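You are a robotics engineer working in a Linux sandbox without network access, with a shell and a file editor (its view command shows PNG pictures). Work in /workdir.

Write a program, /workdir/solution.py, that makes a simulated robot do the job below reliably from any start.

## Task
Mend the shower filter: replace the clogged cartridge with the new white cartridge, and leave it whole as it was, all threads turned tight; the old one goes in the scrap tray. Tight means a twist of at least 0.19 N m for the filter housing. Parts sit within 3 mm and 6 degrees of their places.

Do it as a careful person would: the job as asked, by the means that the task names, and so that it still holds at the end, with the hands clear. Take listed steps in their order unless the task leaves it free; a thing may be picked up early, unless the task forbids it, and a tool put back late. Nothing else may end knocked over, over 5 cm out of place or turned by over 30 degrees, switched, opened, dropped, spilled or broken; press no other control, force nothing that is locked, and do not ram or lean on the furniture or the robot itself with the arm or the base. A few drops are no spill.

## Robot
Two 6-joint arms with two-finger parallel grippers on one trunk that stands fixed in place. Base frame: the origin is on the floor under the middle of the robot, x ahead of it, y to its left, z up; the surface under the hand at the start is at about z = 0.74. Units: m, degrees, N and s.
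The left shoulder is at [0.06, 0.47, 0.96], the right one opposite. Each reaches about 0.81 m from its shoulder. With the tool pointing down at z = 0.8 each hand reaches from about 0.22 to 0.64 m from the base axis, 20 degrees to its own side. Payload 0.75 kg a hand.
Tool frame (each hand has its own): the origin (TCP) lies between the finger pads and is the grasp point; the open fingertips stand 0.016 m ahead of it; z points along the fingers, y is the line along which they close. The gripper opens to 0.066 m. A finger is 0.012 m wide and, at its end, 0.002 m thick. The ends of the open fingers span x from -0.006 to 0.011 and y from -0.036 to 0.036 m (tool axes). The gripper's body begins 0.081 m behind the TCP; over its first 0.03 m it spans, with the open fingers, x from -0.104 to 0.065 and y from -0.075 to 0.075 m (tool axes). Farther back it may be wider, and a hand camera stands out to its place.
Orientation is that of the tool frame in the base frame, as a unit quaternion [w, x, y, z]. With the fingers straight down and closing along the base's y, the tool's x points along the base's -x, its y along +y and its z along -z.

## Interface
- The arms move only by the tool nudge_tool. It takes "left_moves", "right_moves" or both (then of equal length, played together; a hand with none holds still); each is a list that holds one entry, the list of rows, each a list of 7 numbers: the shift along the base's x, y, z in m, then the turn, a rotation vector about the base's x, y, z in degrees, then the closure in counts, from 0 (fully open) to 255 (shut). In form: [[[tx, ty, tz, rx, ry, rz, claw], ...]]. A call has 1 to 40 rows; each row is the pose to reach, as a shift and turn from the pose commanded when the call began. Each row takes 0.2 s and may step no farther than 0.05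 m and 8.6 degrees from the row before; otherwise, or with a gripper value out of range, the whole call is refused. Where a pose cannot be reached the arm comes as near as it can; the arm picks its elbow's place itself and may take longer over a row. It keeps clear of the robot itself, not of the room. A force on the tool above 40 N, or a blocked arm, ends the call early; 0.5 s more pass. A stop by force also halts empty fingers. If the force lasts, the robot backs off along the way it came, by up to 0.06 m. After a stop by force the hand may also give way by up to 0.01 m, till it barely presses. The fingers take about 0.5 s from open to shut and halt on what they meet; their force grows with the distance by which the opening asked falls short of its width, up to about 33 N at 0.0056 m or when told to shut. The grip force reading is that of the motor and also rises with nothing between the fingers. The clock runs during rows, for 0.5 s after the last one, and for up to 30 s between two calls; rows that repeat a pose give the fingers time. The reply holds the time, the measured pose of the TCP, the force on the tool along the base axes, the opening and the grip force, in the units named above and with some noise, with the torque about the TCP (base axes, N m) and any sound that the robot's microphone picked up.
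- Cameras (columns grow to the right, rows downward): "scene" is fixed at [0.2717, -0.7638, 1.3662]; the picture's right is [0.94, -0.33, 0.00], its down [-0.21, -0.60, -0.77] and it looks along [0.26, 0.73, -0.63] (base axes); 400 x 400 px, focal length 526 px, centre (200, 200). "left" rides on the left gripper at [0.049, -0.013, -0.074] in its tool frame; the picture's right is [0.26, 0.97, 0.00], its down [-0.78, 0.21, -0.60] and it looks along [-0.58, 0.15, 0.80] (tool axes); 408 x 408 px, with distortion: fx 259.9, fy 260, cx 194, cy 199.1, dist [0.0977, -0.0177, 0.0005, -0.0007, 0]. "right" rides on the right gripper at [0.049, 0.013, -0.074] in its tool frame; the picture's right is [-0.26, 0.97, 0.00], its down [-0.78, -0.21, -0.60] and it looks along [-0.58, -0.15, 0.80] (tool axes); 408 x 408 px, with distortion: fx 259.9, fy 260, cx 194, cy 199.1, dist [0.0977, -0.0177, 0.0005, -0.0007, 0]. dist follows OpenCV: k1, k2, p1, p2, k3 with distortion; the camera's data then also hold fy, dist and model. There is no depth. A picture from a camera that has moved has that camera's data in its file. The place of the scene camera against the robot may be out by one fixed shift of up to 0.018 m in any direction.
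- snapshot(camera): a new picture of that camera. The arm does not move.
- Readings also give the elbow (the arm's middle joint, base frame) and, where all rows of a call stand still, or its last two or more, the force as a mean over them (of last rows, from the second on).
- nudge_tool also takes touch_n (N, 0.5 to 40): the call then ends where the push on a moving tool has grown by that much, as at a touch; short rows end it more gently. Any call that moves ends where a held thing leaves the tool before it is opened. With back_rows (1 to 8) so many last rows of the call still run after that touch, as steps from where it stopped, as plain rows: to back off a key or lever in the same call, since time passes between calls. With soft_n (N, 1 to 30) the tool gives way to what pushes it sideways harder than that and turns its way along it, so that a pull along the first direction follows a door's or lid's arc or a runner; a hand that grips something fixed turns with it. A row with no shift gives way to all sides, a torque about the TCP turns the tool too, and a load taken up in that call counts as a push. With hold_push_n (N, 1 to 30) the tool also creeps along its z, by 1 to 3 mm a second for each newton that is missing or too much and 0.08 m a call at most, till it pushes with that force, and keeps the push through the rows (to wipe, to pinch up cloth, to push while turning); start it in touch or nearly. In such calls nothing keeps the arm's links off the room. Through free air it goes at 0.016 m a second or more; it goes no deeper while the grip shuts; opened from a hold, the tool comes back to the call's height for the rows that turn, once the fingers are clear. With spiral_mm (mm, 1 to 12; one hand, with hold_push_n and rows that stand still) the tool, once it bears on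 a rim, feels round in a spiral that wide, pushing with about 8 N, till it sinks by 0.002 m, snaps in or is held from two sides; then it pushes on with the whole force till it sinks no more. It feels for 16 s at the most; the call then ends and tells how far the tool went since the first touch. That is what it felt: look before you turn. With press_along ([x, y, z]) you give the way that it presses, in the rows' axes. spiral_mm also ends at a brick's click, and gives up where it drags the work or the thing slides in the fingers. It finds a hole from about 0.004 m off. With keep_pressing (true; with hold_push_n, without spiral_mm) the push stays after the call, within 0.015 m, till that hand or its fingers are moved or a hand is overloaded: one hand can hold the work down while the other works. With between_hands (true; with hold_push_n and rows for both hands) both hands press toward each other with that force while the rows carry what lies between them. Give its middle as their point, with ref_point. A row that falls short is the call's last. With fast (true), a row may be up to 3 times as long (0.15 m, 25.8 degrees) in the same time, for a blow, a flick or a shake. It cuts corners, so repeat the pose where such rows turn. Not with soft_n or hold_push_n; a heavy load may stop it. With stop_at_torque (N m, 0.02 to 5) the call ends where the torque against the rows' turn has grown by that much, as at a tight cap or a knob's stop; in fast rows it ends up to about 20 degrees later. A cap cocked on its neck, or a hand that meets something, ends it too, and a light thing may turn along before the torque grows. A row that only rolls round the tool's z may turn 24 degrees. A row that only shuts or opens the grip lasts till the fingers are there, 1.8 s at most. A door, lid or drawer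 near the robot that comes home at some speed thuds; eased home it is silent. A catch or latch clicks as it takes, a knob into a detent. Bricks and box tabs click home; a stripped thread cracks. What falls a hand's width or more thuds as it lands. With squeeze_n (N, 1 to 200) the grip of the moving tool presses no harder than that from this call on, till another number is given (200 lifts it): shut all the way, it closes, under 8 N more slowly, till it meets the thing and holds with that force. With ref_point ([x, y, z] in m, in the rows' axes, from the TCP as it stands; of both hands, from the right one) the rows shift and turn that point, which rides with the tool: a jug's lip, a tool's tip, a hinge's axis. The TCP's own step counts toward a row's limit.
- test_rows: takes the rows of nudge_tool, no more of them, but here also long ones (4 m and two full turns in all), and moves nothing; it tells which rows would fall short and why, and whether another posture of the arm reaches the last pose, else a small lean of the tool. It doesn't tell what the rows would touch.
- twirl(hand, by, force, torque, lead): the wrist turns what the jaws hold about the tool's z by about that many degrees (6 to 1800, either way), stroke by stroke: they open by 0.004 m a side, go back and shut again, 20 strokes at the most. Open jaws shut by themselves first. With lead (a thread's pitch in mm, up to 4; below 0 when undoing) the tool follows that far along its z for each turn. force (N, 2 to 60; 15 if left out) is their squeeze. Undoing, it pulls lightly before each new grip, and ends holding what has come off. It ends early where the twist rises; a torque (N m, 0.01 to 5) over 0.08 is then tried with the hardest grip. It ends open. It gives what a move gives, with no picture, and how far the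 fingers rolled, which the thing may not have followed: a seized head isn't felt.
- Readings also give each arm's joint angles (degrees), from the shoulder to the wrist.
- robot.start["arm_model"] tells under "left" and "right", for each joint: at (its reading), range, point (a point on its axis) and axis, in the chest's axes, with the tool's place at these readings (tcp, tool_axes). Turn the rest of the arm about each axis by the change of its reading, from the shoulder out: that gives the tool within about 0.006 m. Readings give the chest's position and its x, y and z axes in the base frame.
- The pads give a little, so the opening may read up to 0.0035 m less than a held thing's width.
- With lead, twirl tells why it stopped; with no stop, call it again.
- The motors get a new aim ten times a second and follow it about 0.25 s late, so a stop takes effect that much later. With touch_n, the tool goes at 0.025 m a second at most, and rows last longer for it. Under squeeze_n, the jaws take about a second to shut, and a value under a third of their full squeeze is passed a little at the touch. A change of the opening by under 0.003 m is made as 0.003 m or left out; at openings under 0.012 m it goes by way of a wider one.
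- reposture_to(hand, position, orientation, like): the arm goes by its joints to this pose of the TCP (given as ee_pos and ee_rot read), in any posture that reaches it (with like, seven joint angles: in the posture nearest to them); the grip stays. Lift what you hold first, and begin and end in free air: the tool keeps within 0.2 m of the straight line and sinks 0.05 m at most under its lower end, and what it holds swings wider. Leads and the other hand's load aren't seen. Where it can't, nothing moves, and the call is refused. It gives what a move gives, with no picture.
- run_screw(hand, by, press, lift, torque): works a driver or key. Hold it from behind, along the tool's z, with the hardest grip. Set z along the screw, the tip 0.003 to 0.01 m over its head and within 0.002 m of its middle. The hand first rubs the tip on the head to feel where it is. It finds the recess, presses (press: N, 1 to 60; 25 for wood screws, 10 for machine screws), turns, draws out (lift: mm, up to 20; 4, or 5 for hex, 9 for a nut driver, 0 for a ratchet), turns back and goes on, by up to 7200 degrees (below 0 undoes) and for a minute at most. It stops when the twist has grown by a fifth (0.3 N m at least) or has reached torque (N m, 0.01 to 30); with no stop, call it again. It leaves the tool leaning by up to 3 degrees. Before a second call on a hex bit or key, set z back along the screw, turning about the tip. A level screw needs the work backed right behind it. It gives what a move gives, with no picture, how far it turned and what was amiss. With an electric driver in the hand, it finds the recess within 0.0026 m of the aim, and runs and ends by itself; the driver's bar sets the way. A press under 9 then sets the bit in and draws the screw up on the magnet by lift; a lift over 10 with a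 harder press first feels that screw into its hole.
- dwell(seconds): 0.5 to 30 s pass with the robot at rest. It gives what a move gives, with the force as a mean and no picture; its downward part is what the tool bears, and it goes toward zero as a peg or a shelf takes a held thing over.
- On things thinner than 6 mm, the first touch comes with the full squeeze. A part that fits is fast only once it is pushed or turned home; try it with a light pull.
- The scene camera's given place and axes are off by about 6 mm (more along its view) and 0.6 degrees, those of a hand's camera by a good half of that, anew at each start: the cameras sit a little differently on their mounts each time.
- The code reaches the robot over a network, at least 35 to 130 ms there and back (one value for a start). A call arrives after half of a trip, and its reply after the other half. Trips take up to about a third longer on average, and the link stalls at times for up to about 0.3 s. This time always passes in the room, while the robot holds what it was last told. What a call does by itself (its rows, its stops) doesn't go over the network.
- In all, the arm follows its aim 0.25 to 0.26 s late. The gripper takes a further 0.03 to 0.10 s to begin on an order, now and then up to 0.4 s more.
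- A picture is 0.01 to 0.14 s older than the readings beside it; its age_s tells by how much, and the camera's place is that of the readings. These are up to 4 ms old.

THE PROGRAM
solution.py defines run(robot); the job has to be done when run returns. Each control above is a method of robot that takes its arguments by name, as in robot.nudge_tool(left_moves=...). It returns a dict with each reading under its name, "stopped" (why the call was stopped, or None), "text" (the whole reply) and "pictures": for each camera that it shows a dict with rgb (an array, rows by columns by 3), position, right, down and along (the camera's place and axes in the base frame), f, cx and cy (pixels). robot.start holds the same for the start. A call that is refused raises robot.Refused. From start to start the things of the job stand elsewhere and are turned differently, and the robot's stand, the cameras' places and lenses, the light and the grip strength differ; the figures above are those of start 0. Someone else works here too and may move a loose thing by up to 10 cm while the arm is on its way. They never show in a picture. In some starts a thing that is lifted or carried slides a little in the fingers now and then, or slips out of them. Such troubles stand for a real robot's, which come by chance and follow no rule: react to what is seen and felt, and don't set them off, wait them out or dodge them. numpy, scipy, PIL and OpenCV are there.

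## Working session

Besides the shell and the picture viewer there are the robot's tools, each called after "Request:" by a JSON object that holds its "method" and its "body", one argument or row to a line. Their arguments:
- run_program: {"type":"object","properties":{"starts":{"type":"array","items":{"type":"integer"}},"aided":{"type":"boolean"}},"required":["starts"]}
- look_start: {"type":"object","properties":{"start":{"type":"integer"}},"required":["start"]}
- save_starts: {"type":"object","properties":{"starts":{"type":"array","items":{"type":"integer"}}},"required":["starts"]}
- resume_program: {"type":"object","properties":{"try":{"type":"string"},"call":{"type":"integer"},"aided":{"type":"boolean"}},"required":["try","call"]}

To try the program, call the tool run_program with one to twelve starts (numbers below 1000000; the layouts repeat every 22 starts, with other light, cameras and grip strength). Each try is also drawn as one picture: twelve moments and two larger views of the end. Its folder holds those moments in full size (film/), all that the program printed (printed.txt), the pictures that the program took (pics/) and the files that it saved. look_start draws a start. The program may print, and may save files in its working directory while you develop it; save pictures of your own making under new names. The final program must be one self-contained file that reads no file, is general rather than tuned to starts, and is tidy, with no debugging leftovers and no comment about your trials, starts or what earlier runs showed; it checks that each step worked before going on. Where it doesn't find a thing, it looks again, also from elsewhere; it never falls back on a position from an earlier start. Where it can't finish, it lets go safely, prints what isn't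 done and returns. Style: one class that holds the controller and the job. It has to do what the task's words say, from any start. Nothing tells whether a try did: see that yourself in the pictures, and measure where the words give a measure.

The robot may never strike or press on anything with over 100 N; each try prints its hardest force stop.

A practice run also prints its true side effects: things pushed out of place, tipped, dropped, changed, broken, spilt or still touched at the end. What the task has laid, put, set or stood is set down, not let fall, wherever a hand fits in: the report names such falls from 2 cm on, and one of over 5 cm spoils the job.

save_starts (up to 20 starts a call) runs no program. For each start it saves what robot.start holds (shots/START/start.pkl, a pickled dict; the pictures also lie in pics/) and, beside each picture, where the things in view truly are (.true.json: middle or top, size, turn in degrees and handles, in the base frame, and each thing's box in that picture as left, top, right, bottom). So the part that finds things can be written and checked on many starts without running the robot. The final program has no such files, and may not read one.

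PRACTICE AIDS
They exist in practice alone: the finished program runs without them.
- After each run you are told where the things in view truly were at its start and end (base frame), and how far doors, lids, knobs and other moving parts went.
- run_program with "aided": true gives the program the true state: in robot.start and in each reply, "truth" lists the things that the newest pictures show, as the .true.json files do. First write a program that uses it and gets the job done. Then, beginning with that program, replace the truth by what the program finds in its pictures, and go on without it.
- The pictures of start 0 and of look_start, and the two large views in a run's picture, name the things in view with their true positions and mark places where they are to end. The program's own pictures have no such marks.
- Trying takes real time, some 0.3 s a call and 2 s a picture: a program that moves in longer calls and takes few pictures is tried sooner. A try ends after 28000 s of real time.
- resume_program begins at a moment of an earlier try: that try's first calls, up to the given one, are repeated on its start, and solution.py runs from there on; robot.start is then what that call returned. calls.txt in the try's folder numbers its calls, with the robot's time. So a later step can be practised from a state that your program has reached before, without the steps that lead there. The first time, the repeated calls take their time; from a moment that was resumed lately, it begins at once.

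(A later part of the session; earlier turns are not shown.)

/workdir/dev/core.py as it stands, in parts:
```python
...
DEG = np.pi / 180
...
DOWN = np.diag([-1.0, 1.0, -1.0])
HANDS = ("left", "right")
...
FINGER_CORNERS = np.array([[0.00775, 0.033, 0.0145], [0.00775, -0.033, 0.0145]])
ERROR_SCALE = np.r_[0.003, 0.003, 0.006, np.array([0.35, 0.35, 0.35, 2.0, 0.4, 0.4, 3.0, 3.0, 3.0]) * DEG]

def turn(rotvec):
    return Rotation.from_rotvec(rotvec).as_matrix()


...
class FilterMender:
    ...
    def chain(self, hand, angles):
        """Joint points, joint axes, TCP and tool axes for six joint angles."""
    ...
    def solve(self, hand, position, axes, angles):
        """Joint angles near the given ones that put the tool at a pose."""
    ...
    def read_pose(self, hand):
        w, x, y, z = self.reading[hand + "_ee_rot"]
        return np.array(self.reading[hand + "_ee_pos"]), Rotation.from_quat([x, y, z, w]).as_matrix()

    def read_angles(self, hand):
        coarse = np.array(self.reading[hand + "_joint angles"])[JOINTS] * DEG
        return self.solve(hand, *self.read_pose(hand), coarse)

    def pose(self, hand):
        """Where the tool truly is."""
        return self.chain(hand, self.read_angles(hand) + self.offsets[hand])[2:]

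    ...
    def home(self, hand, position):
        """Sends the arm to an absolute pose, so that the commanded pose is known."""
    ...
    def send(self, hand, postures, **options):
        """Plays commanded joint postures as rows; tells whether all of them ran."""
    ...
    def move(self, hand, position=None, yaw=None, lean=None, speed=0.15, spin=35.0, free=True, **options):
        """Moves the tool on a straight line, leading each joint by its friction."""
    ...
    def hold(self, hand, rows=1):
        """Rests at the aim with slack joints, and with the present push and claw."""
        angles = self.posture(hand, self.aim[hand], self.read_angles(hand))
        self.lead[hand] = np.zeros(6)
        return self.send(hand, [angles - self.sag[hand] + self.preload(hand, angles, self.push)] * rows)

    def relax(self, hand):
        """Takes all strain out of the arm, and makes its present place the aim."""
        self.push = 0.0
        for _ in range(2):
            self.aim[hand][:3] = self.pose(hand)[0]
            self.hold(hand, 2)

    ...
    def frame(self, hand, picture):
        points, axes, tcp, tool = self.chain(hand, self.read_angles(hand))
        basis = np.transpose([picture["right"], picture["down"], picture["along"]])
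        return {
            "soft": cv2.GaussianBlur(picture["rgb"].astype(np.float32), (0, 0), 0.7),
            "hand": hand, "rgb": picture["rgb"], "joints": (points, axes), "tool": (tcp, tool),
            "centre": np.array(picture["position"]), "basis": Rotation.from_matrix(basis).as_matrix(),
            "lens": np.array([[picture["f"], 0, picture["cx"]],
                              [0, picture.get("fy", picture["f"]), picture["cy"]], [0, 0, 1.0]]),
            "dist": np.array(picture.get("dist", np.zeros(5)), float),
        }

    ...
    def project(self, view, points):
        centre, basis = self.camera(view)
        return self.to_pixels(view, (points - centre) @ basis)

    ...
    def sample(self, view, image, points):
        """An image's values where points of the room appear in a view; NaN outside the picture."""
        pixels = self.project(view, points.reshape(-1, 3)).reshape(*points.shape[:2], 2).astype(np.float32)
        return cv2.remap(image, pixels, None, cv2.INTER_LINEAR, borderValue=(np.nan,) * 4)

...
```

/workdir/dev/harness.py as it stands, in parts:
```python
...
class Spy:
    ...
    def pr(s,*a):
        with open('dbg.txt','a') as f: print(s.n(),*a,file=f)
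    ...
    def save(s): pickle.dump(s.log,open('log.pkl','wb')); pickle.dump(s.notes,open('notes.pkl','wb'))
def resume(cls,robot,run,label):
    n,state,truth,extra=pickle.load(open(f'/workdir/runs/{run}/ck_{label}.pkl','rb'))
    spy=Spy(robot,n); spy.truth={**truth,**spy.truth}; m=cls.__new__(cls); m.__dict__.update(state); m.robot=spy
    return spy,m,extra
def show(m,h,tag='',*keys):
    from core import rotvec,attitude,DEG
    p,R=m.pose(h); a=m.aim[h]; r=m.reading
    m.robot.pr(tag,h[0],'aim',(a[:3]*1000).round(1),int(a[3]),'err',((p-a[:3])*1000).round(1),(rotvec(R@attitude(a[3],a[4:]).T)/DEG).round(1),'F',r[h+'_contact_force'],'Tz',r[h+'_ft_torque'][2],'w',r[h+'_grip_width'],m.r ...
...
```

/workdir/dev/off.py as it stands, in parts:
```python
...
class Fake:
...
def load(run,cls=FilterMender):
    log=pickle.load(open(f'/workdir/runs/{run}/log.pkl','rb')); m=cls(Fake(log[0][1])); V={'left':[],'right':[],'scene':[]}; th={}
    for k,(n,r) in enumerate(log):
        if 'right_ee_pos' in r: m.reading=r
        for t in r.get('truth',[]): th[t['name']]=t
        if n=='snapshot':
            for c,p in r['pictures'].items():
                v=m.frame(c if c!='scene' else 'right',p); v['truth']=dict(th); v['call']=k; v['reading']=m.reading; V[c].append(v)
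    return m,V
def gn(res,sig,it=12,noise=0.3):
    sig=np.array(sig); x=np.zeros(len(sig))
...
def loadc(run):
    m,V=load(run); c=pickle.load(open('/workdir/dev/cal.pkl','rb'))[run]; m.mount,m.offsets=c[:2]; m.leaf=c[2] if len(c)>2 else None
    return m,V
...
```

```bash
cd /workdir && d=$(ls -d runs/* | tail -1); echo $d; cat $d/dbg.txt | sed 's/ r aim / /' | cut -c1-260; tail -1 $d/calls.txt
```

```text
runs/016_start22
405 rod [ 0.5629 -0.3121  0.8628] 0.5925925925925926 -0.00014187628850377397
412 white [ 0.4808 -0.3444  0.7682] 0.9791666666666666 4.8263721990150996e-05
426 shut [ 480.8 -344.4  766.2] -150 err [ 0.1 -0.4 -0.4] [-0.1 -0.1 -0.3] F [-2.3, -1.1, 0.0] Tz 0.02 w 0.0474 head [ 565 -312  801] y-74 t0 | white [ 484 -344  753] y-78 t0
438 inhand [-0.5664 -0.1371  0.9353] 0.6388888888888888
441 over [ 563.5 -312.   893.1] 17 err [-0.3  0.2  0.5] [-0.   0.1 -0.1] F [-0.1, -0.4, -1.2] Tz 0.04 w 0.0474 head [ 565 -312  801] y-74 t0 | white [ 565 -311  880] y89 t0
443 in [ 563.5 -312.   874.1] 17 err [0.9 0.2 1.8] [ 0.1 -0.3 -0.1] F [1.0, 0.3, 3.2] Tz 0.0 w 0.0474 head [ 565 -312  801] y-74 t0 | white [ 566 -311  863] y89 t0
444 mid [ 563.5 -312.   816.1] 17 err [ 1.1  0.3 -0. ] [ 0.1 -0.4 -0.2] F [1.5, 1.1, 2.2] Tz 0.0 w 0.0474 head [ 565 -312  801] y-74 t0 | white [ 566 -311  803] y89 t0
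445 down [ 563.5 -312.   804.1] 17 err [0.4 0.  3.5] [0.  0.  0.1] F [-4.5, -1.9, 9.2] Tz -0.02 w 0.0474 head [ 565 -312  801] y-74 t0 | white [ 565 -312  795] y90 t0
449 up [ 564.1 -311.8  900. ] 17 err [-0.6  0.7 -8.8] [-0.3  0.8  0.1] F [1.2, 0.2, -4.4] Tz -0.02 w 0.066 head [ 565 -312  801] y-74 t0 | white [ 565 -312  794] y90 t0
457 black [ 0.4733 -0.429   0.7682] 0.7430555555555556 7.176304584163139e-05
464 shut [ 473.3 -429.   766.2] 17 err [-0.   0.1 -0.3] [-0.1 -0.1 -0.2] F [1.0, 0.2, 5.6] Tz -0.04 w 0.046 head [ 565 -312  801] y-74 t0 | black [ 475 -429  753] y-74 t0
476 inhand [ 1.2202  0.4833 -0.968 ] 0.6944444444444444
483 over [ 561.7 -312.6  895. ] 17 err [-2.   0.3 -4.8] [-0.2  0.4 -0.1] F [-3.5, -1.4, -1.2] Tz -0.02 w 0.046 head [ 565 -312  801] y-74 t0 | black [ 562 -312  877] y-74 t0
485 in [ 561.7 -312.6  876. ] 17 err [-0.5 -0.1 -0.6] [-0.   0.2 -0.1] F [1.7, 0.8, 2.8] Tz 0.02 w 0.046 head [ 564 -312  802] y-74 t0 | black [ 563 -312  862] y-74 t0
486 mid [ 561.7 -312.6  843. ] 17 err [-0.1  0.1  1.2] [ 0.   0.  -0.1] F [2.1, 1.7, 2.9] Tz 0.02 w 0.046 head [ 565 -312  802] y-74 t0 | black [ 564 -312  831] y-74 t0
487 down [ 561.7 -312.6  831. ] 17 err [0.5 0.  1.9] [ 0.1 -0.3 -0.1] F [4.4, 2.4, 10.8] Tz -0.05 w 0.046 head [ 565 -312  801] y-74 t0 | black [ 564 -312  819] y-74 t0
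491 up [ 562.2 -312.6  900. ] 17 err [-1.2 -0.  -9.6] [-0.1  0.7 -0.1] F [0.3, 0.7, -4.6] Tz -0.05 w 0.066 head [ 565 -312  801] y-74 t0 | black [ 564 -312  819] y-74 t0
499 green [ 0.4017 -0.4197  0.7683] 0.9236111111111112 2.1314454017990907e-05
508 shut [ 401.7 -419.7  766.3] -60 err [-0.3  0.2 -0.4] [-0.1  0.1  0.4] F [-1.5, -1.0, -0.5] Tz 0.06 w 0.0476 head [ 565 -312  801] y-74 t0 | green [ 404 -420  753] y-73 t0
520 inhand [1.8909 0.6594 0.1288] 0.5694444444444444
527 over [ 561.  -312.8  893.9] 17 err [-1.4 -0.1 -0.3] [-0.   0.4  0.2] F [2.7, 0.9, 1.0] Tz 0.02 w 0.0476 head [ 565 -312  801] y-74 t0 | green [ 563 -312  880] y3 t0
529 in [ 561.  -312.8  874.9] 17 err [-0.2 -0.2 -1.8] [-0.1  0.2  0.1] F [2.8, 0.2, 1.8] Tz 0.02 w 0.0476 head [ 565 -312  801] y-74 t0 | green [ 564 -312  860] y3 t0
530 mid [ 561.  -312.8  866.9] 17 err [ 0.1 -0.2 -2.3] [-0.1  0.2  0.1] F [2.9, 0.5, 2.0] Tz -0.01 w 0.0476 head [ 565 -312  801] y-74 t0 | green [ 564 -312  851] y3 t0
531 down [ 561.  -312.8  854.9] 17 err [ 0.4 -0.   2.5] [-0.1 -0.   0.1] F [5.2, 0.8, 13.1] Tz -0.02 w 0.0476 head [ 565 -312  801] y-74 t0 | green [ 564 -312  844] y3 t0
535 up [ 561.5 -312.8  900. ] 17 err [-2.8 -0.7 -9.3] [-0.3  0.8  0.1] F [1.4, 0.4, -4.7] Tz 0.03 w 0.066 head [ 565 -312  801] y-74 t0 | green [ 564 -312  844] y3 t0
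536 CHECKPOINT stack
542 green [ 0.5614 -0.3124  0.8595] 0.625
548 disc [ 0.4701 -0.1985  0.845 ] 0.4652777777777778
557 shut [ 469.4 -198.2  817.5] 157 err [0.1 0.1 0.1] [0.  0.3 0.1] F [-1.7, -0.8, 0.7] Tz 0.0 w 0.0578 head [ 565 -312  801] y-74 t0 | housing [ 473 -198  792] y-62 t0
566 inhand [ 0.3281  0.3546 25.7306] 0.6527777777777778
571 over [ 561.1 -312.8  945.3] 157 err [ 0.4 -0.1  0.3] [ 0.2 -0.2 -0. ] F [-0.5, 0.1, -1.8] Tz 0.04 w 0.0578 head [ 565 -312  801] y-74 t0 | housing [ 565 -313  919] y-63 t0
572 in [ 561.1 -312.8  914.3] 157 err [-0.1 -0.7  0.3] [-0.1  0.4 -0. ] F [1.2, 1.4, 2.8] Tz 0.02 w 0.0578 head [ 565 -312  801] y-74 t0 | housing [ 564 -313  888] y-63 t0
574 in [ 561.1 -312.8  874.3] 157 err [-0.2 -0.8 -1.6] [-0.1  0.4  0. ] F [1.2, -0.1, 2.4] Tz 0.0 w 0.0578 head [ 565 -312  801] y-74 t0 | housing [ 564 -313  847] y-63 t0
576 in [ 561.1 -312.8  861.3] 157 err [-0.8 -0.9 -2.7] [-0.1  0.  -0.1] F [1.6, 0.5, 2.5] Tz 0.04 w 0.0578 head [ 565 -312  801] y-74 t0 | housing [ 564 -314  832] y-62 t0
578 in [ 561.1 -312.8  850.3] 157 err [0.2 0.1 1.8] [ 0.1 -0.4  0. ] F [-1.7, -1.0, 7.9] Tz 0.02 w 0.0578 head [ 565 -312  801] y-74 t0 | housing [ 565 -313  826] y-63 t0
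581 CHECKPOINT on
582 press [ 561.3 -312.7  852.1] 157 err [ 0.1  0.  -0.2] [ 0.1 -0.3  0. ] F [0.7, -0.2, 15.6] Tz 0.01 w 0.0576 head [ 565 -312  801] y-74 t0 | housing [ 565 -312  826] y-63 t0
583 turn [ 561.3 -312.7  852.1] 87 err [ 0.8  0.4 -0.3] [ 0.  -0.5  0.2] F [-0.5, -0.9, 15.9] Tz 0.03 w 0.0576 head [ 564 -313  802] y-74 t0 | housing [ 564 -313  826] y-133 t0
584 turn [ 561.3 -312.7  852.1] 17 err [ 1.5 -0.3 -1. ] [-0.2 -0.6  0.5] F [8.0, 0.8, 15.6] Tz 0.05 w 0.0576 head [ 564 -313  801] y-74 t0 | housing [ 564 -313  826] y158 t0
585 turn [ 561.3 -312.7  852.1] -53 err [ 1.1 -1.5 -1.6] [-0.2 -0.5  0.2] F [9.6, 1.4, 17.3] Tz 0.08 w 0.0576 head [ 564 -313  801] y-74 t0 | housing [ 564 -313  825] y87 t0
586 turn [ 561.3 -312.7  852.1] -123 err [ 0.1 -1.6 -2.4] [ 0.1 -0.   0.6] F [1.4, -1.1, 14.7] Tz 0.05 w 0.0576 head [ 564 -313  801] y-74 t0 | housing [ 564 -313  825] y17 t0
588 CHECKPOINT t0
599 disc [ 0.5613 -0.3125  0.8782] 0.6944444444444444
614 shut [ 561.3 -312.5  850.2] 157 err [-0.8  0.1  1.4] [0.  0.  0.3] F [4.2, 0.9, 0.3] Tz 0.02 w 0.0576 head [ 564 -313  802] y-74 t0 | housing [ 564 -312  825] y17 t0
615 press [ 560.5 -312.4  851.6] 157 err [-0.4 -0.5 -0.5] [0.3 0.1 0.2] F [4.8, 1.2, 8.6] Tz 0.02 w 0.0576 head [ 564 -313  801] y-74 t0 | housing [ 564 -313  825] y17 t0
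616 turn [ 560.5 -312.4  851.6] 87 err [ 0.1 -0.2 -0.9] [-0.  -0.1  0.4] F [4.2, 1.6, 6.6] Tz 0.06 w 0.0576 head [ 563 -313  801] y-75 t0 | housing [ 563 -313  824] y-52 t0
617 turn [ 560.5 -312.4  851.6] 17 err [-0.7 -4.1 -1.3] [-0.3  0.4  0.2] F [0.4, -0.9, 7.8] Tz 0.06 w 0.0576 head [ 561 -317  802] y-81 t0 | housing [ 561 -316  824] y-122 t0
618 turn [ 560.5 -312.4  851.6] -53 err [-1.1 -4.6 -1.5] [-0.4  0.6 -0. ] F [-4.6, -2.4, 8.2] Tz 0.03 w 0.0576 head [ 560 -315  802] y-82 t1 | housing [ 560 -315  824] y168 t1
619 turn [ 560.5 -312.4  851.6] -123 err [-2.4 -4.6 -2. ] [-0.4  1.   0.3] F [2.9, 0.2, 9.9] Tz 0.11 w 0.0576 head [ 560 -315  802] y-83 t1 | housing [ 561 -315  824] y98 t1
621 CHECKPOINT t1
632 disc [ 0.5571 -0.3147  0.8769] 0.4375
647 shut [ 557.1 -314.7  848.9] 157 err [ 0.4 -1.  -0.3] [-0.2  0.1  0. ] F [3.8, 0.7, 0.5] Tz 0.0 w 0.058 head [ 560 -315  801] y-83 t0 | housing [ 560 -315  823] y98 t0
648 press [ 557.5 -315.7  848.6] 157 err [-0.  -0.2 -0.3] [-0.1 -0.1  0. ] F [9.7, 3.7, 12.8] Tz 0.01 w 0.058 head [ 560 -315  801] y-83 t0 | housing [ 560 -315  823] y98 t0
649 turn [ 557.5 -315.7  848.6] 87 err [-0.1 -0.4 -0.7] [-0.3 -0.3  0.4] F [3.1, 0.8, 9.0] Tz 0.07 w 0.058 head [ 560 -315  802] y-83 t0 | housing [ 559 -315  823] y29 t0
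650 turn [ 557.5 -315.7  848.6] 17 err [-1.9 -1.8 -1.1] [-0.4  0.4  0. ] F [3.6, 1.5, 9.1] Tz 0.09 w 0.058 head [ 558 -317  802] y-87 t0 | housing [ 558 -317  823] y-42 t0
651 turn [ 557.5 -315.7  848.6] -53 err [-2.4 -1.  -1.6] [-0.4  0.4 -0.1] F [-0.6, -0.5, 8.7] Tz -0.03 w 0.058 head [ 557 -316  802] y-89 t0 | housing [ 557 -316  822] y-112 t0
652 turn [ 557.5 -315.7  848.6] -123 err [-2.9 -1.  -2.2] [-0.3  0.6  0.6] F [2.6, -0.6, 8.6] Tz 0.05 w 0.058 head [ 557 -316  801] y-89 t0 | housing [ 557 -316  822] y179 t0
654 CHECKPOINT t2
667 disc [ 0.554  -0.3157  0.8757] 0.5416666666666666
680 shut [ 554.  -315.7  847.7] 157 err [-2.1 -0.5 -1.5] [-0.   0.3 -0.1] F [1.0, 0.4, -0.2] Tz -0.04 w 0.0572 head [ 556 -316  802] y-89 t0 | housing [ 556 -316  822] y179 t0
681 press [ 551.9 -316.2  846.2] 157 err [-0.4 -0.2 -0.3] [ 0.   0.  -0.2] F [10.6, 4.0, 9.8] Tz -0.05 w 0.0572 head [ 556 -317  802] y-89 t0 | housing [ 556 -317  822] y179 t0
682    >> nudge_tool ['stopped in row 13 (right hand): the torque grew by the amount asked; the commanded pose is now the measured one']
682 turn [ 551.9 -316.2  846.2] 87 err [-1.4 -1.1 -0.7] [-0.2  0.1  4.1] F [-5.5, -0.9, -0.3] Tz -0.14 w 0.0572 head [ 553 -319  801] y-95 t0 | housing [ 553 -319  821] y113 t0
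682 CHECKPOINT seat
682 978.5 s nudge_tool
```

```bash
cd /workdir
cat > solution.py <<'E'
import sys; sys.path.insert(0,'/workdir/dev')
from core import *
from harness import *
def run(robot):
    robot,m,x=resume(FilterMender,robot,'016_start22','seat'); h='right'; K=('head','housing')
    try:
        m.aim[h][3]=91; m.relax(h)
        for push,n in ((15,8),(22,6),(28,6)):
            m.push=push; m.hold(h,3); show(m,h,'press',*K)
            for k in range(n):
                m.move(h,yaw=m.aim[h][3]-5,free=False); show(m,h,'turn',*K)
        for k in range(12):
            m.move(h,yaw=m.aim[h][3]+6,free=False); show(m,h,'undo',*K)
    finally: robot.save()
E
```

```text
(no output)
```

Request:
{"method": "resume_program", "body": {
  "try": "016_start22",
  "call": 682,
  "aided": true
}}

```text
start 22: the program ran to its end; ended at 1016 s after 37 calls; force stops 0; side effects: sf housing is still touched; picture: runs/017_start22/film.png
truly, at the start (base frame, m): filter head middle [0.57, -0.313, 0.801], turned -81.0 degrees; white cartridge middle [0.484, -0.344, 0.752], turned -78.0 degrees; black cartridge middle [0.57, -0.313, 0.819], turned -81.0 degrees; green cartridge middle [0.57, -0.313, 0.844], turned -81.0 degrees; filter housing middle [0.57, -0.313, 0.821], turned -81.0 degrees; clogged cartridge middle [0.57, -0.313, 0.794], turned -81.0 degrees; scrap top [0.454, 0.149, 0.744], turned -86.0 degrees; scrap tray middle [0.454, 0.149, 0.751], turned -86.0 degrees
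truly, at the end (base frame, m): filter head middle [0.541, -0.31, 0.802], turned -161.0 degrees; white cartridge middle [0.54, -0.31, 0.795], turned 3.0 degrees; black cartridge middle [0.541, -0.31, 0.82], turned -160.0 degrees; green cartridge middle [0.542, -0.311, 0.845], turned -83.0 degrees; filter housing middle [0.541, -0.31, 0.822], turned 87.0 degrees; clogged cartridge middle [0.384, -0.299, 0.752], turned -73.0 degrees; scrap top [0.454, 0.149, 0.744], turned -86.0 degrees; leaflet middle [0.777, -0.095, 0.873], turned -83.0 degrees; scrap tray middle [0.454, 0.149, 0.751], turned -86.0 degrees
```

```bash
cd /workdir && d=$(ls -d runs/* | tail -1); echo $d; cat $d/dbg.txt | sed 's/ r aim \[[^]]*\]/ /; s/ w 0.05[0-9]*//' | cut -c1-260; tail -1 $d/calls.txt
```

```text
runs/017_start22
685 press  91 err [-0.2 -0.6 -0.3] [-0.1 -0.   1.2] F [9.1, 2.3, 7.2] Tz 0.03 head [ 553 -320  801] y-93 t0 | housing [ 553 -320  821] y114 t0
686 turn  86 err [-0.7 -0.5 -0.3] [-0.3  0.1  3.2] F [9.3, 2.7, 6.3] Tz 0.25 head [ 552 -320  801] y-94 t0 | housing [ 552 -320  821] y111 t0
687 turn  81 err [-1.  -0.9 -0.4] [-0.5  0.1  3.2] F [1.7, 0.9, 4.3] Tz 0.24 head [ 552 -320  801] y-95 t0 | housing [ 552 -320  821] y106 t0
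688 turn  76 err [-1.1 -1.5 -0.5] [-0.5  0.1  3.8] F [8.0, 1.9, 6.2] Tz 0.34 head [ 551 -320  801] y-97 t0 | housing [ 551 -320  821] y102 t0
689 turn  71 err [-1.5 -1.6 -0.5] [-0.6  0.2  3.4] F [0.2, -0.8, 3.6] Tz 0.29 head [ 551 -321  801] y-100 t0 | housing [ 551 -321  821] y96 t0
690 turn  66 err [-2.9  1.6 -0.7] [-0.7  0.4  2.8] F [-1.7, -1.3, 1.6] Tz 0.16 head [ 549 -318  802] y-105 t0 | housing [ 549 -318  821] y91 t0
691 turn  61 err [-4.1  1.7 -0.3] [-0.9  0.6  2.4] F [-6.9, -2.9, 0.8] Tz 0.08 head [ 548 -317  802] y-111 t0 | housing [ 548 -317  821] y85 t0
692 turn  56 err [-3.8  1.2 -0.5] [-0.8  0.6  3.8] F [2.2, 0.6, 4.7] Tz 0.34 head [ 548 -318  801] y-114 t0 | housing [ 548 -318  821] y82 t0
693 turn  51 err [-5.2  1.5 -0.6] [-1.1  0.8  3.3] F [-1.1, 0.3, 4.0] Tz 0.29 head [ 546 -318  802] y-120 t0 | housing [ 546 -318  821] y76 t0
694 press  51 err [-5.1  1.4 -0.8] [-1.1  0.8  3.1] F [4.8, 1.1, 13.3] Tz 0.22 head [ 546 -318  801] y-120 t0 | housing [ 546 -318  821] y76 t0
695 turn  46 err [-5.6  1.2 -0.8] [-1.1  0.8  4.2] F [-1.7, -0.2, 11.9] Tz 0.34 head [ 546 -318  801] y-121 t0 | housing [ 546 -318  821] y72 t0
696 turn  41 err [-6.4  0.6 -1. ] [-1.3  1.1  4.8] F [-2.0, -0.9, 13.0] Tz 0.48 head [ 545 -318  801] y-123 t0 | housing [ 545 -318  821] y68 t0
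697 turn  36 err [-6.5  0.7 -1. ] [-1.5  1.4  4.9] F [-5.7, -2.3, 11.6] Tz 0.48 head [ 544 -318  801] y-128 t0 | housing [ 544 -318  821] y63 t0
698 turn  31 err [-6.8  2.4 -1.2] [-1.6  1.4  5.2] F [2.7, 0.0, 13.9] Tz 0.54 head [ 544 -316  801] y-132 t0 | housing [ 544 -316  821] y59 t0
699 turn  26 err [-7.9  2.8 -1.2] [-1.6  1.6  4.4] F [-2.3, -1.2, 11.1] Tz 0.42 head [ 542 -316  801] y-138 t0 | housing [ 542 -316  821] y53 t0
700 turn  21 err [-8.8  3.7 -1.4] [-1.7  1.8  4.2] F [-11.2, -3.0, 11.7] Tz 0.33 head [ 541 -315  802] y-143 t0 | housing [ 541 -315  821] y48 t0
701 press  21 err [-8.8  3.7 -1.5] [-1.6  1.8  3.8] F [-6.8, -1.5, 17.1] Tz 0.28 head [ 541 -315  801] y-144 t0 | housing [ 541 -315  821] y47 t0
702 turn  16 err [-9.3  4.1 -1.5] [-1.8  2.1  5.7] F [-5.5, -0.4, 17.4] Tz 0.53 head [ 540 -314  801] y-146 t0 | housing [ 540 -314  821] y44 t0
703 turn  11 err [-9.8  5.6 -1.8] [-1.8  2.1  5.8] F [-4.9, -0.8, 18.3] Tz 0.51 head [ 540 -312  801] y-151 t0 | housing [ 540 -312  821] y40 t0
704 turn  6 err [-10.4   7.   -1.9] [-1.9  2.2  6.4] F [-12.5, -3.7, 19.5] Tz 0.62 head [ 539 -311  802] y-155 t0 | housing [ 539 -311  821] y35 t0
705 turn  1 err [-11.3   8.8  -1.7] [-1.9  2.5  6.2] F [-11.4, -1.8, 17.6] Tz 0.59 head [ 538 -309  802] y-161 t0 | housing [ 538 -308  822] y30 t0
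706 turn  -4 err [-12.2  10.5  -1.6] [-1.8  2.8  6.4] F [-7.5, 0.3, 20.1] Tz 0.61 head [ 537 -307  802] y-165 t1 | housing [ 537 -306  822] y25 t1
707 turn  -9 err [-13.   12.5  -1.5] [-1.7  2.8  6.5] F [-11.9, -0.6, 19.5] Tz 0.64 head [ 536 -305  802] y-170 t1 | housing [ 536 -304  822] y21 t1
708 undo  -3 err [-12.5  12.2  -1.5] [-1.7  2.6  1. ] F [-3.0, 3.4, 20.7] Tz -0.19 head [ 536 -305  802] y-170 t1 | housing [ 536 -305  822] y21 t1
709 undo  3 err [-10.6   9.8  -2.1] [-1.6  2.3  0.5] F [-6.9, 0.4, 17.1] Tz -0.29 head [ 539 -307  801] y-165 t0 | housing [ 539 -307  821] y26 t0
710 undo  9 err [-10.4   9.3  -2.1] [-1.6  2.3 -0.3] F [-5.5, 2.1, 17.5] Tz -0.41 head [ 539 -308  802] y-163 t0 | housing [ 539 -308  821] y31 t0
711 undo  15 err [-10.3   8.8  -2.2] [-1.7  2.2 -0.1] F [-5.1, 1.3, 19.0] Tz -0.36 head [ 539 -309  802] y-162 t0 | housing [ 539 -309  821] y37 t0
712 undo  21 err [-10.6   8.5  -2.3] [-1.5  1.9  0.3] F [-0.7, 3.5, 19.4] Tz -0.32 head [ 539 -309  801] y-161 t0 | housing [ 539 -309  821] y44 t0
713 undo  27 err [-10.5   8.3  -2.3] [-1.6  2.   0.7] F [-8.4, -0.3, 18.2] Tz -0.22 head [ 539 -310  802] y-160 t0 | housing [ 539 -310  821] y50 t0
714 undo  33 err [-10.5   7.8  -2.3] [-1.7  2.   1.1] F [-2.3, 2.2, 18.1] Tz -0.12 head [ 539 -311  802] y-159 t0 | housing [ 539 -311  822] y56 t0
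715 undo  39 err [-10.7   7.8  -2.4] [-1.5  1.8  2. ] F [-3.5, 1.7, 18.4] Tz -0.09 head [ 539 -311  802] y-159 t0 | housing [ 539 -311  822] y63 t0
716 undo  45 err [-10.6   7.9  -2.4] [-1.4  1.8  1.8] F [-6.6, 0.3, 17.3] Tz -0.07 head [ 539 -311  802] y-159 t0 | housing [ 539 -311  822] y69 t0
717 undo  51 err [-10.4   8.3  -2.4] [-1.4  1.7  1.7] F [-5.2, 2.2, 16.2] Tz -0.15 head [ 540 -311  802] y-160 t0 | housing [ 540 -311  822] y75 t0
718 undo  57 err [-10.2   8.5  -2.3] [-1.2  1.6  1.8] F [-3.2, 2.4, 17.9] Tz -0.05 head [ 540 -311  802] y-160 t1 | housing [ 540 -311  822] y81 t1
719 undo  63 err [-10.2   8.9  -2.5] [-1.1  1.4  1.8] F [-6.5, 0.6, 18.1] Tz -0.1 head [ 541 -310  802] y-161 t1 | housing [ 541 -310  822] y87 t1
719 1015.9 s nudge_tool
```

```bash
cd /workdir/dev
cat > f1.py <<'E'
from off import *
def steps(run,st=None,cmd0=None):
    log=pickle.load(open(f'/workdir/runs/{run}/log.pkl','rb'))
    m=FilterMender(Fake(st or log[0][1])); cmd=cmd0 or {}; out=[]; last={}
    for k,(n,r) in enumerate(log):
        if n=='reposture_to': cmd[r['_kw']['hand']]=(np.array(r['_kw']['position']),DOWN)
        if n=='nudge_tool':
            h='right' if 'right_moves' in r['_kw'] else 'left'; rows=np.array(r['_kw'][h+'_moves'][0]); m.reading=r; q=m.read_angles(h)
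            cs=[(cmd[h][0]+row[:3],turn(row[3:6]*DEG)@cmd[h][1]) for row in rows[-3:]]; cmd[h]=cs[-1]
            qc=np.array([m.solve(h,*c,q) for c in cs]); P,A,tcp,_=m.chain(h,q)
            out.append(dict(k=k,h=h,q=q/DEG,qc=qc/DEG,n=len(rows),dq=(q-last.get(h,q))/DEG,P=P,tcp=tcp,w=r[h+'_grip_width'])); last[h]=q
            if r['stopped']: cmd[h]=m.read_pose(h)
    return out
if __name__=='__main__':
    st=pickle.load(open('/workdir/runs/012_start22/log.pkl','rb'))[0][1]
    n,state,_,_=pickle.load(open('/workdir/runs/015_start22/ck_bare.pkl','rb'))
    for o in steps('016_start22',st,dict(state['command'])):
        if 470<=o['k']+405<=487 or 519<=o['k']+405<=529:
            e=o['q']-o['qc'][0 if o['n']==3 else -1]
            print(o['k']+405,o['n'],'moved',o['dq'][:5].round(2),'e',e[:5].round(2),'e_end',(o['q']-o['qc'][-1])[:5].round(2))
E
python3 f1.py
```

```text
470 3 moved [-0.23 -0.04  0.79 -0.08 -0.51] e [ 0.04  1.74  0.39 -0.12  0.03] e_end [-0.11  1.06  0.79 -0.14 -0.14]
471 3 moved [-0.07 -0.09 -0.85  0.13  0.23] e [ 0.04  1.82  0.34 -0.19 -0.09] e_end [-0.11  1.14 -0.06 -0.02  0.08]
472 3 moved [ 0.    0.11  0.35 -0.3  -0.07] e [-0.09  2.02 -0.12 -0.15 -0.12] e_end [-0.1   1.33  0.28 -0.31 -0.02]
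473 3 moved [ 0.05 -0.1   0.55  0.07  0.  ] e [-0.04  2.11  0.27 -0.41 -0.22] e_end [-0.05  1.43  0.67 -0.24 -0.05]
474 3 moved [-0.14  0.05 -0.42  0.18 -0.  ] e [-0.07  2.25  0.65 -0.4  -0.32] e_end [-0.2   1.57  0.25 -0.23 -0.15]
475 3 moved [-0.02 -0.14  0.33  0.07  0.26] e [-0.36  2.24  0.39 -0.13 -0.16] e_end [-0.21  1.56  0.59 -0.16  0.01]
477 2 moved [ 0.02 -0.12  0.39  0.1  -0.4 ] e [-0.29  2.42  0.03 -0.06  0.02] e_end [-0.29  2.42  0.03 -0.06  0.02]
478 3 moved [ 0.35 -0.49  0.08 -0.19 -0.03] e [-0.1   2.11  0.92 -0.07 -0.16] e_end [ 0.05  1.43  0.52 -0.24 -0.17]
479 3 moved [-0.   -0.05  0.1   0.   -0.06] e [ 0.2   0.71  1.25 -0.27 -0.3 ] e_end [ 0.05  1.39  0.85 -0.24 -0.23]
480 3 moved [-0.56 -0.02 -0.43  0.2   0.19] e [-0.1   0.32  1.16 -0.07 -0.21] e_end [-0.25  1.    0.76 -0.04 -0.04]
481 3 moved [ 0.26  0.27 -0.2  -0.3   0.31] e [-0.14  0.21  0.16 -0.17  0.45] e_end [ 0.01  0.89  0.56 -0.34  0.28]
482 3 moved [-0.06  0.37 -0.01  0.33 -0.52] e [-0.18  0.47 -0.13 -0.18  0.35] e_end [-0.09  1.15  0.26 -0.01  0.18]
483 3 moved [ 0.21 -0.05  0.87 -0.26 -0.2 ] e [-0.07  1.78  0.43 -0.1  -0.19] e_end [ 0.08  1.1   0.83 -0.27 -0.02]
485 9 moved [-0.12  0.94  1.22  0.08 -2.4 ] e [-0.04  0.52 -0.19 -0.19  0.35] e_end [-0.04  0.52 -0.19 -0.19  0.35]
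486 8 moved [ 0.02  2.07  2.46 -0.03 -4.75] e [-0.02  0.34 -0.27 -0.22  0.52] e_end [-0.02  0.34 -0.27 -0.22  0.52]
487 6 moved [-0.01  0.75  0.91 -0.05 -1.99] e [-0.03  0.06 -0.13 -0.27  0.32] e_end [-0.03  0.06 -0.13 -0.27  0.32]
519 3 moved [-0.03  0.13 -0.37  0.12  0.22] e [ 0.07  0.69 -0.34 -0.31  0.6 ] e_end [-0.08  1.37 -0.08 -0.14  0.43]
521 2 moved [ 0.02  0.01  0.55  0.   -0.56] e [ 0.01  2.46 -1.14 -0.23  1.14] e_end [ 0.01  2.46 -1.14 -0.23  1.14]
522 3 moved [-0.04 -0.34  1.53 -0.03 -1.42] e [ 0.12  2.52 -0.42 -0.43  0.26] e_end [-0.03  1.84 -0.02 -0.26  0.09]
523 3 moved [-0.02 -0.33 -0.06  0.29  0.69] e [ 0.1   2.26  0.32 -0.27  0.07] e_end [-0.01  1.58 -0.08 -0.1   0.24]
524 3 moved [ 0.03 -0.04 -0.54 -0.05  0.23] e [0.08 0.86 0.46 0.02 0.12] e_end [ 0.02  1.54  0.06 -0.15  0.29]
525 3 moved [-0.05 -0.02  0.02 -0.25 -0.08] e [ 0.1   0.54  0.6  -0.12  0.35] e_end [-0.03  1.22  0.2  -0.29  0.21]
526 3 moved [-0.01 -0.01  0.15  0.16 -0.63] e [-0.04  0.22  0.91 -0.3  -0.5 ] e_end [-0.04  0.9   0.51 -0.13 -0.42]
527 3 moved [ 0.02  0.32 -0.22  0.04  0.94] e [-0.05  0.2   0.99 -0.02 -0.22] e_end [-0.02  0.88  0.59 -0.09 -0.05]
529 9 moved [-0.    1.33  1.63 -0.13 -3.06] e [-0.02  0.46  0.08 -0.22 -0.06] e_end [-0.02  0.46  0.08 -0.22 -0.06]
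```

```bash
cd /workdir && cat > solution.py <<'E'
import sys; sys.path.insert(0,'/workdir/dev')
from core import *
from harness import *
def run(robot):
    robot=Spy(robot); m=FilterMender(robot); h='right'
    try:
        m.home('left',[.33,.33,1.03]); m.home(h,[.56,-.40,.95]); m.move(h,yaw=10)
        q0=m.solve(h,*m.command[h],m.read_angles(h))
        def go(d,tag,n=1):
            q=q0+np.array(d)*DEG; m.send(h,[q]*n); robot.pr(tag,np.array(d).round(2),'q',((m.read_angles(h)-q0)/DEG).round(2))
        for k in range(4):
            go([0,0,1.5,0,0,0],'A'); go([0,0,-1.5,0,0,0],'B')
        for k in range(12): go([0,0,-1.5+.25*k,0,0,0],'elbow')
        for k in range(10): go([0,0,1.25,0,.15*k,0],'wrist')
        for k in range(12): go([0,-.25*k,1.25,0,1.35,0],'shoulder')
        for k in range(2): go([0,-2.75,1.25,0,1.35,0],'wait',10)
    finally: robot.save()
E
```

```text
(no output)
```

Request:
{"method": "run_program", "body": {
  "starts": [22],
  "aided": true
}}

```text
start 22: the program ran to its end; ended at 43 s after 47 calls; force stops 0; side effects: none; picture: runs/018_start22/film.png
truly, at the start (base frame, m): filter head middle [0.57, -0.313, 0.801], turned -81.0 degrees; white cartridge middle [0.484, -0.344, 0.752], turned -78.0 degrees; black cartridge middle [0.57, -0.313, 0.819], turned -81.0 degrees; green cartridge middle [0.57, -0.313, 0.844], turned -81.0 degrees; filter housing middle [0.57, -0.313, 0.821], turned -81.0 degrees; clogged cartridge middle [0.57, -0.313, 0.794], turned -81.0 degrees; scrap top [0.454, 0.149, 0.744], turned -86.0 degrees; scrap tray middle [0.454, 0.149, 0.751], turned -86.0 degrees
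truly, at the end (base frame, m): filter head middle [0.57, -0.313, 0.801], turned -81.0 degrees; white cartridge middle [0.484, -0.344, 0.752], turned -78.0 degrees; black cartridge middle [0.57, -0.313, 0.819], turned -81.0 degrees; green cartridge middle [0.57, -0.313, 0.844], turned -81.0 degrees; filter housing middle [0.57, -0.313, 0.821], turned -81.0 degrees; clogged cartridge middle [0.57, -0.313, 0.794], turned -81.0 degrees; scrap top [0.454, 0.149, 0.744], turned -86.0 degrees; scrap tray middle [0.454, 0.149, 0.751], turned -86.0 degrees; leaflet middle [0.777, -0.095, 0.873], turned -83.0 degrees
```

```bash
cd /workdir && d=$(ls -d runs/* | tail -1); echo $d; cat $d/dbg.txt | cut -c1-260
```

```text
runs/018_start22
4 A [0.  0.  1.5 0.  0.  0. ] q [ 0.05  0.61  1.61 -0.11 -0.03  0.16]
5 B [ 0.   0.  -1.5  0.   0.   0. ] q [-0.    0.54  0.22  0.03 -0.28  0.1 ]
6 A [0.  0.  1.5 0.  0.  0. ] q [ 0.03  0.63  1.05 -0.02 -0.05  0.14]
7 B [ 0.   0.  -1.5  0.   0.   0. ] q [ 0.07  0.68 -0.86 -0.23  0.09  0.19]
8 A [0.  0.  1.5 0.  0.  0. ] q [ 0.04  0.73  1.2  -0.23  0.16  0.17]
9 B [ 0.   0.  -1.5  0.   0.   0. ] q [ 0.04  0.67 -0.95 -0.11  0.19  0.16]
10 A [0.  0.  1.5 0.  0.  0. ] q [ 0.05  0.65  1.11 -0.01  0.09  0.15]
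11 B [ 0.   0.  -1.5  0.   0.   0. ] q [ 0.05  0.94 -1.44 -0.    0.28  0.16]
12 elbow [ 0.   0.  -1.5  0.   0.   0. ] q [ 0.02  1.02 -1.75  0.11  0.4   0.11]
13 elbow [ 0.    0.   -1.25  0.    0.    0.  ] q [ 0.02  0.97 -1.65  0.1   0.23  0.11]
14 elbow [ 0.  0. -1.  0.  0.  0.] q [ 0.02  1.1  -1.71  0.02  0.74  0.12]
15 elbow [ 0.    0.   -0.75  0.    0.    0.  ] q [ 0.01  1.08 -1.63  0.02  0.68  0.11]
16 elbow [ 0.   0.  -0.5  0.   0.   0. ] q [-0.01  1.08 -0.5   0.04  0.    0.09]
17 elbow [ 0.    0.   -0.25  0.    0.    0.  ] q [ 0.02  1.11 -0.16 -0.06 -0.01  0.13]
18 elbow [0. 0. 0. 0. 0. 0.] q [ 0.04  1.09  0.2  -0.05 -0.13  0.15]
19 elbow [0.   0.   0.25 0.   0.   0.  ] q [ 0.02  1.03  0.56 -0.03 -0.19  0.13]
20 elbow [0.  0.  0.5 0.  0.  0. ] q [ 0.02  1.09  0.72 -0.02 -0.07  0.12]
21 elbow [0.   0.   0.75 0.   0.   0.  ] q [ 0.04  1.05  1.17 -0.12 -0.14  0.16]
22 elbow [0. 0. 1. 0. 0. 0.] q [ 0.01  1.04  1.41  0.01 -0.14  0.11]
23 elbow [0.   0.   1.25 0.   0.   0.  ] q [ 0.01  1.09  1.36  0.02 -0.03  0.11]
24 wrist [0.   0.   1.25 0.   0.   0.  ] q [ 0.01  1.07  1.4   0.02 -0.04  0.11]
25 wrist [0.   0.   1.25 0.   0.15 0.  ] q [ 0.    0.95  1.89  0.03 -0.19  0.1 ]
26 wrist [0.   0.   1.25 0.   0.3  0.  ] q [0.01 0.97 1.95 0.04 0.08 0.1 ]
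27 wrist [0.   0.   1.25 0.   0.45 0.  ] q [0.01 0.96 1.93 0.04 0.1  0.1 ]
28 wrist [0.   0.   1.25 0.   0.6  0.  ] q [-0.    1.03  1.81  0.06  0.39  0.09]
29 wrist [0.   0.   1.25 0.   0.75 0.  ] q [ 0.04  1.12  1.64 -0.05  0.59  0.15]
30 wrist [0.   0.   1.25 0.   0.9  0.  ] q [ 0.04  1.02  1.78 -0.05  0.65  0.15]
31 wrist [0.   0.   1.25 0.   1.05 0.  ] q [ 0.04  1.02  1.77 -0.05  0.67  0.15]
32 wrist [0.   0.   1.25 0.   1.2  0.  ] q [ 0.02  1.01  1.75 -0.04  0.92  0.13]
33 wrist [0.   0.   1.25 0.   1.35 0.  ] q [ 0.03  0.99  1.78 -0.03  1.04  0.14]
34 shoulder [ 0.   -0.    1.25  0.    1.35  0.  ] q [ 0.03  0.99  1.78 -0.03  1.04  0.14]
35 shoulder [ 0.   -0.25  1.25  0.    1.35  0.  ] q [ 0.01  0.99  1.72 -0.01  1.54  0.11]
36 shoulder [ 0.   -0.5   1.25  0.    1.35  0.  ] q [-0.03  1.1   1.52  0.11  1.63  0.06]
37 shoulder [ 0.   -0.75  1.25  0.    1.35  0.  ] q [-0.01  0.95  1.66  0.11  1.64  0.08]
38 shoulder [ 0.   -1.    1.25  0.    1.35  0.  ] q [0.01 0.99 1.52 0.1  1.63 0.1 ]
39 shoulder [ 0.   -1.25  1.25  0.    1.35  0.  ] q [ 0.04  0.84  1.55 -0.02  1.53  0.14]
40 shoulder [ 0.   -1.5   1.25  0.    1.35  0.  ] q [ 0.04  0.62  1.55 -0.03  1.52  0.15]
41 shoulder [ 0.   -1.75  1.25  0.    1.35  0.  ] q [ 0.03  0.48  1.62 -0.04  1.48  0.14]
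42 shoulder [ 0.   -2.    1.25  0.    1.35  0.  ] q [ 0.06  0.17  1.31 -0.17  1.76  0.18]
43 shoulder [ 0.   -2.25  1.25  0.    1.35  0.  ] q [ 0.02 -0.23  1.29 -0.08  1.72  0.13]
44 shoulder [ 0.   -2.5   1.25  0.    1.35  0.  ] q [ 0.05 -0.47  1.29 -0.21  1.61  0.18]
45 shoulder [ 0.   -2.75  1.25  0.    1.35  0.  ] q [ 0.04 -0.48  1.25 -0.21  1.77  0.17]
46 wait [ 0.   -2.75  1.25  0.    1.35  0.  ] q [ 0.05 -0.57  1.22 -0.21  1.79  0.17]
47 wait [ 0.   -2.75  1.25  0.    1.35  0.  ] q [ 0.03 -0.61  1.11 -0.1   1.82  0.14]
```

```bash
cd /workdir/dev
cat >> core.py <<'E'

    def unhidden(self, view):
        """A view's colours against the table's, with NaN where the open fingers are."""
        colours = view["soft"] / self.table_colour[view["hand"]]
        for side in (1, -1):
            outline = self.project(view, view["pose"][0] + (FINGER * [1, side, 1]) @ view["pose"][1].T)
            cv2.fillConvexPoly(colours, cv2.convexHull(outline.astype(np.int32)), (np.nan,) * 3)
        return colours

    def plan(self, views, centre, half, step):
        """The room from above at one height: grid points, and the colour that the views agree on."""
        across = np.arange(-half, half, step)
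        grid = centre + np.stack([*np.meshgrid(across, across, indexing="ij"), np.zeros((len(across),) * 2)], axis=2)
        layers = np.sort([self.sample(view, self.unhidden(view), grid) for view in views], axis=0)
        count = np.isfinite(layers).sum(axis=0, keepdims=True)
        low, high = (np.take_along_axis(layers, np.maximum(middle, 0), axis=0)[0] for middle in ((count - 1) // 2, count // 2))
        return grid, (low + high) / 2
E
python3 - <<'E'
s=open('core.py').read()
s=s.replace('ERROR_SCALE =','''FINGER = np.array([[x, y, 0.016] for x in (-0.007, 0.01) for y in (0.032, 0.038)]
                  + [[x, y, -0.045] for x in (-0.03, 0.03) for y in (0.031, 0.075)])
ERROR_SCALE =''',1)
s=s.replace('''"joints": (points, axes), "tool": (tcp, tool),''','''"joints": (points, axes), "tool": (tcp, tool), "pose": self.pose(hand),''')
s=s.replace('''        pixels = self.project(view, points.reshape(-1, 3)).reshape(*points.shape[:2], 2).astype(np.float32)''','''        pixels = self.project(view, points.reshape(-1, 3)).reshape(*points.shape[:2], 2).clip(-9, 999).astype(np.float32)''')
open('core.py','w').write(s)
s=open('off.py').read()
s=s.replace('''    return m,V
def top''','''    m.table_colour={}
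    for h in HANDS:
        if not V[h]: continue
        for v in V[h]:
            m.reading=v['reading']; v['pose']=m.pose(h)
        px=np.concatenate([v['soft'][::4,::4].reshape(-1,3) for v in V[h]]); g=px.mean(1); m.table_colour[h]=np.median(px[(g>.6*np.percentile(g,90))],0)
    return m,V
def top''')
open('off.py','w').write(s)
E
cat > c9.py <<'E'
from off import *
ims=[]
for s in (22,23,25,30):
    m,V=loadc(f'012_start{s}'); vs=V['right']; print(m.table_colour); row=[]
    for z in (.74,.765,.873):
        t=time.time(); g,c=m.plan(vs,np.array([.55,-.2,z]),.36,.002)
        im=(np.nan_to_num(c[::-1,::-1,::-1],nan=0)*200).clip(0,255).astype(np.uint8); im[np.isnan(c[::-1,::-1,0])]=(80,0,80); row.append(im)
    c=m.unhidden(V['right'][5]); im=(np.nan_to_num(c[:,:,::-1],nan=0)*200).clip(0,255).astype(np.uint8); im[np.isnan(c[...,0])]=(V['right'][5]['rgb'][np.isnan(c[...,0])]*.7+(60,0,60)); row.append(cv2.resize(im,(360,360)))
    ims.append(np.hstack(row))
print(time.time()-t)
cv2.imwrite('v.png',np.vstack(ims))
E
python3 c9.py
```

```text
{'left': array([177.0518, 173.5251, 166.9429], dtype=float32), 'right': array([182.6701, 172.7049, 157.7796], dtype=float32)}
{'left': array([180.9128, 167.9141, 152.869 ], dtype=float32), 'right': array([180.0096, 168.6424, 155.9232], dtype=float32)}
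{'left': array([177.5986, 168.5505, 157.6188], dtype=float32), 'right': array([180.375 , 174.5504, 164.9467], dtype=float32)}
{'left': array([195.3857, 182.643 , 162.8163], dtype=float32), 'right': array([182.8283, 175.9067, 158.2408], dtype=float32)}
0.21824097633361816
```

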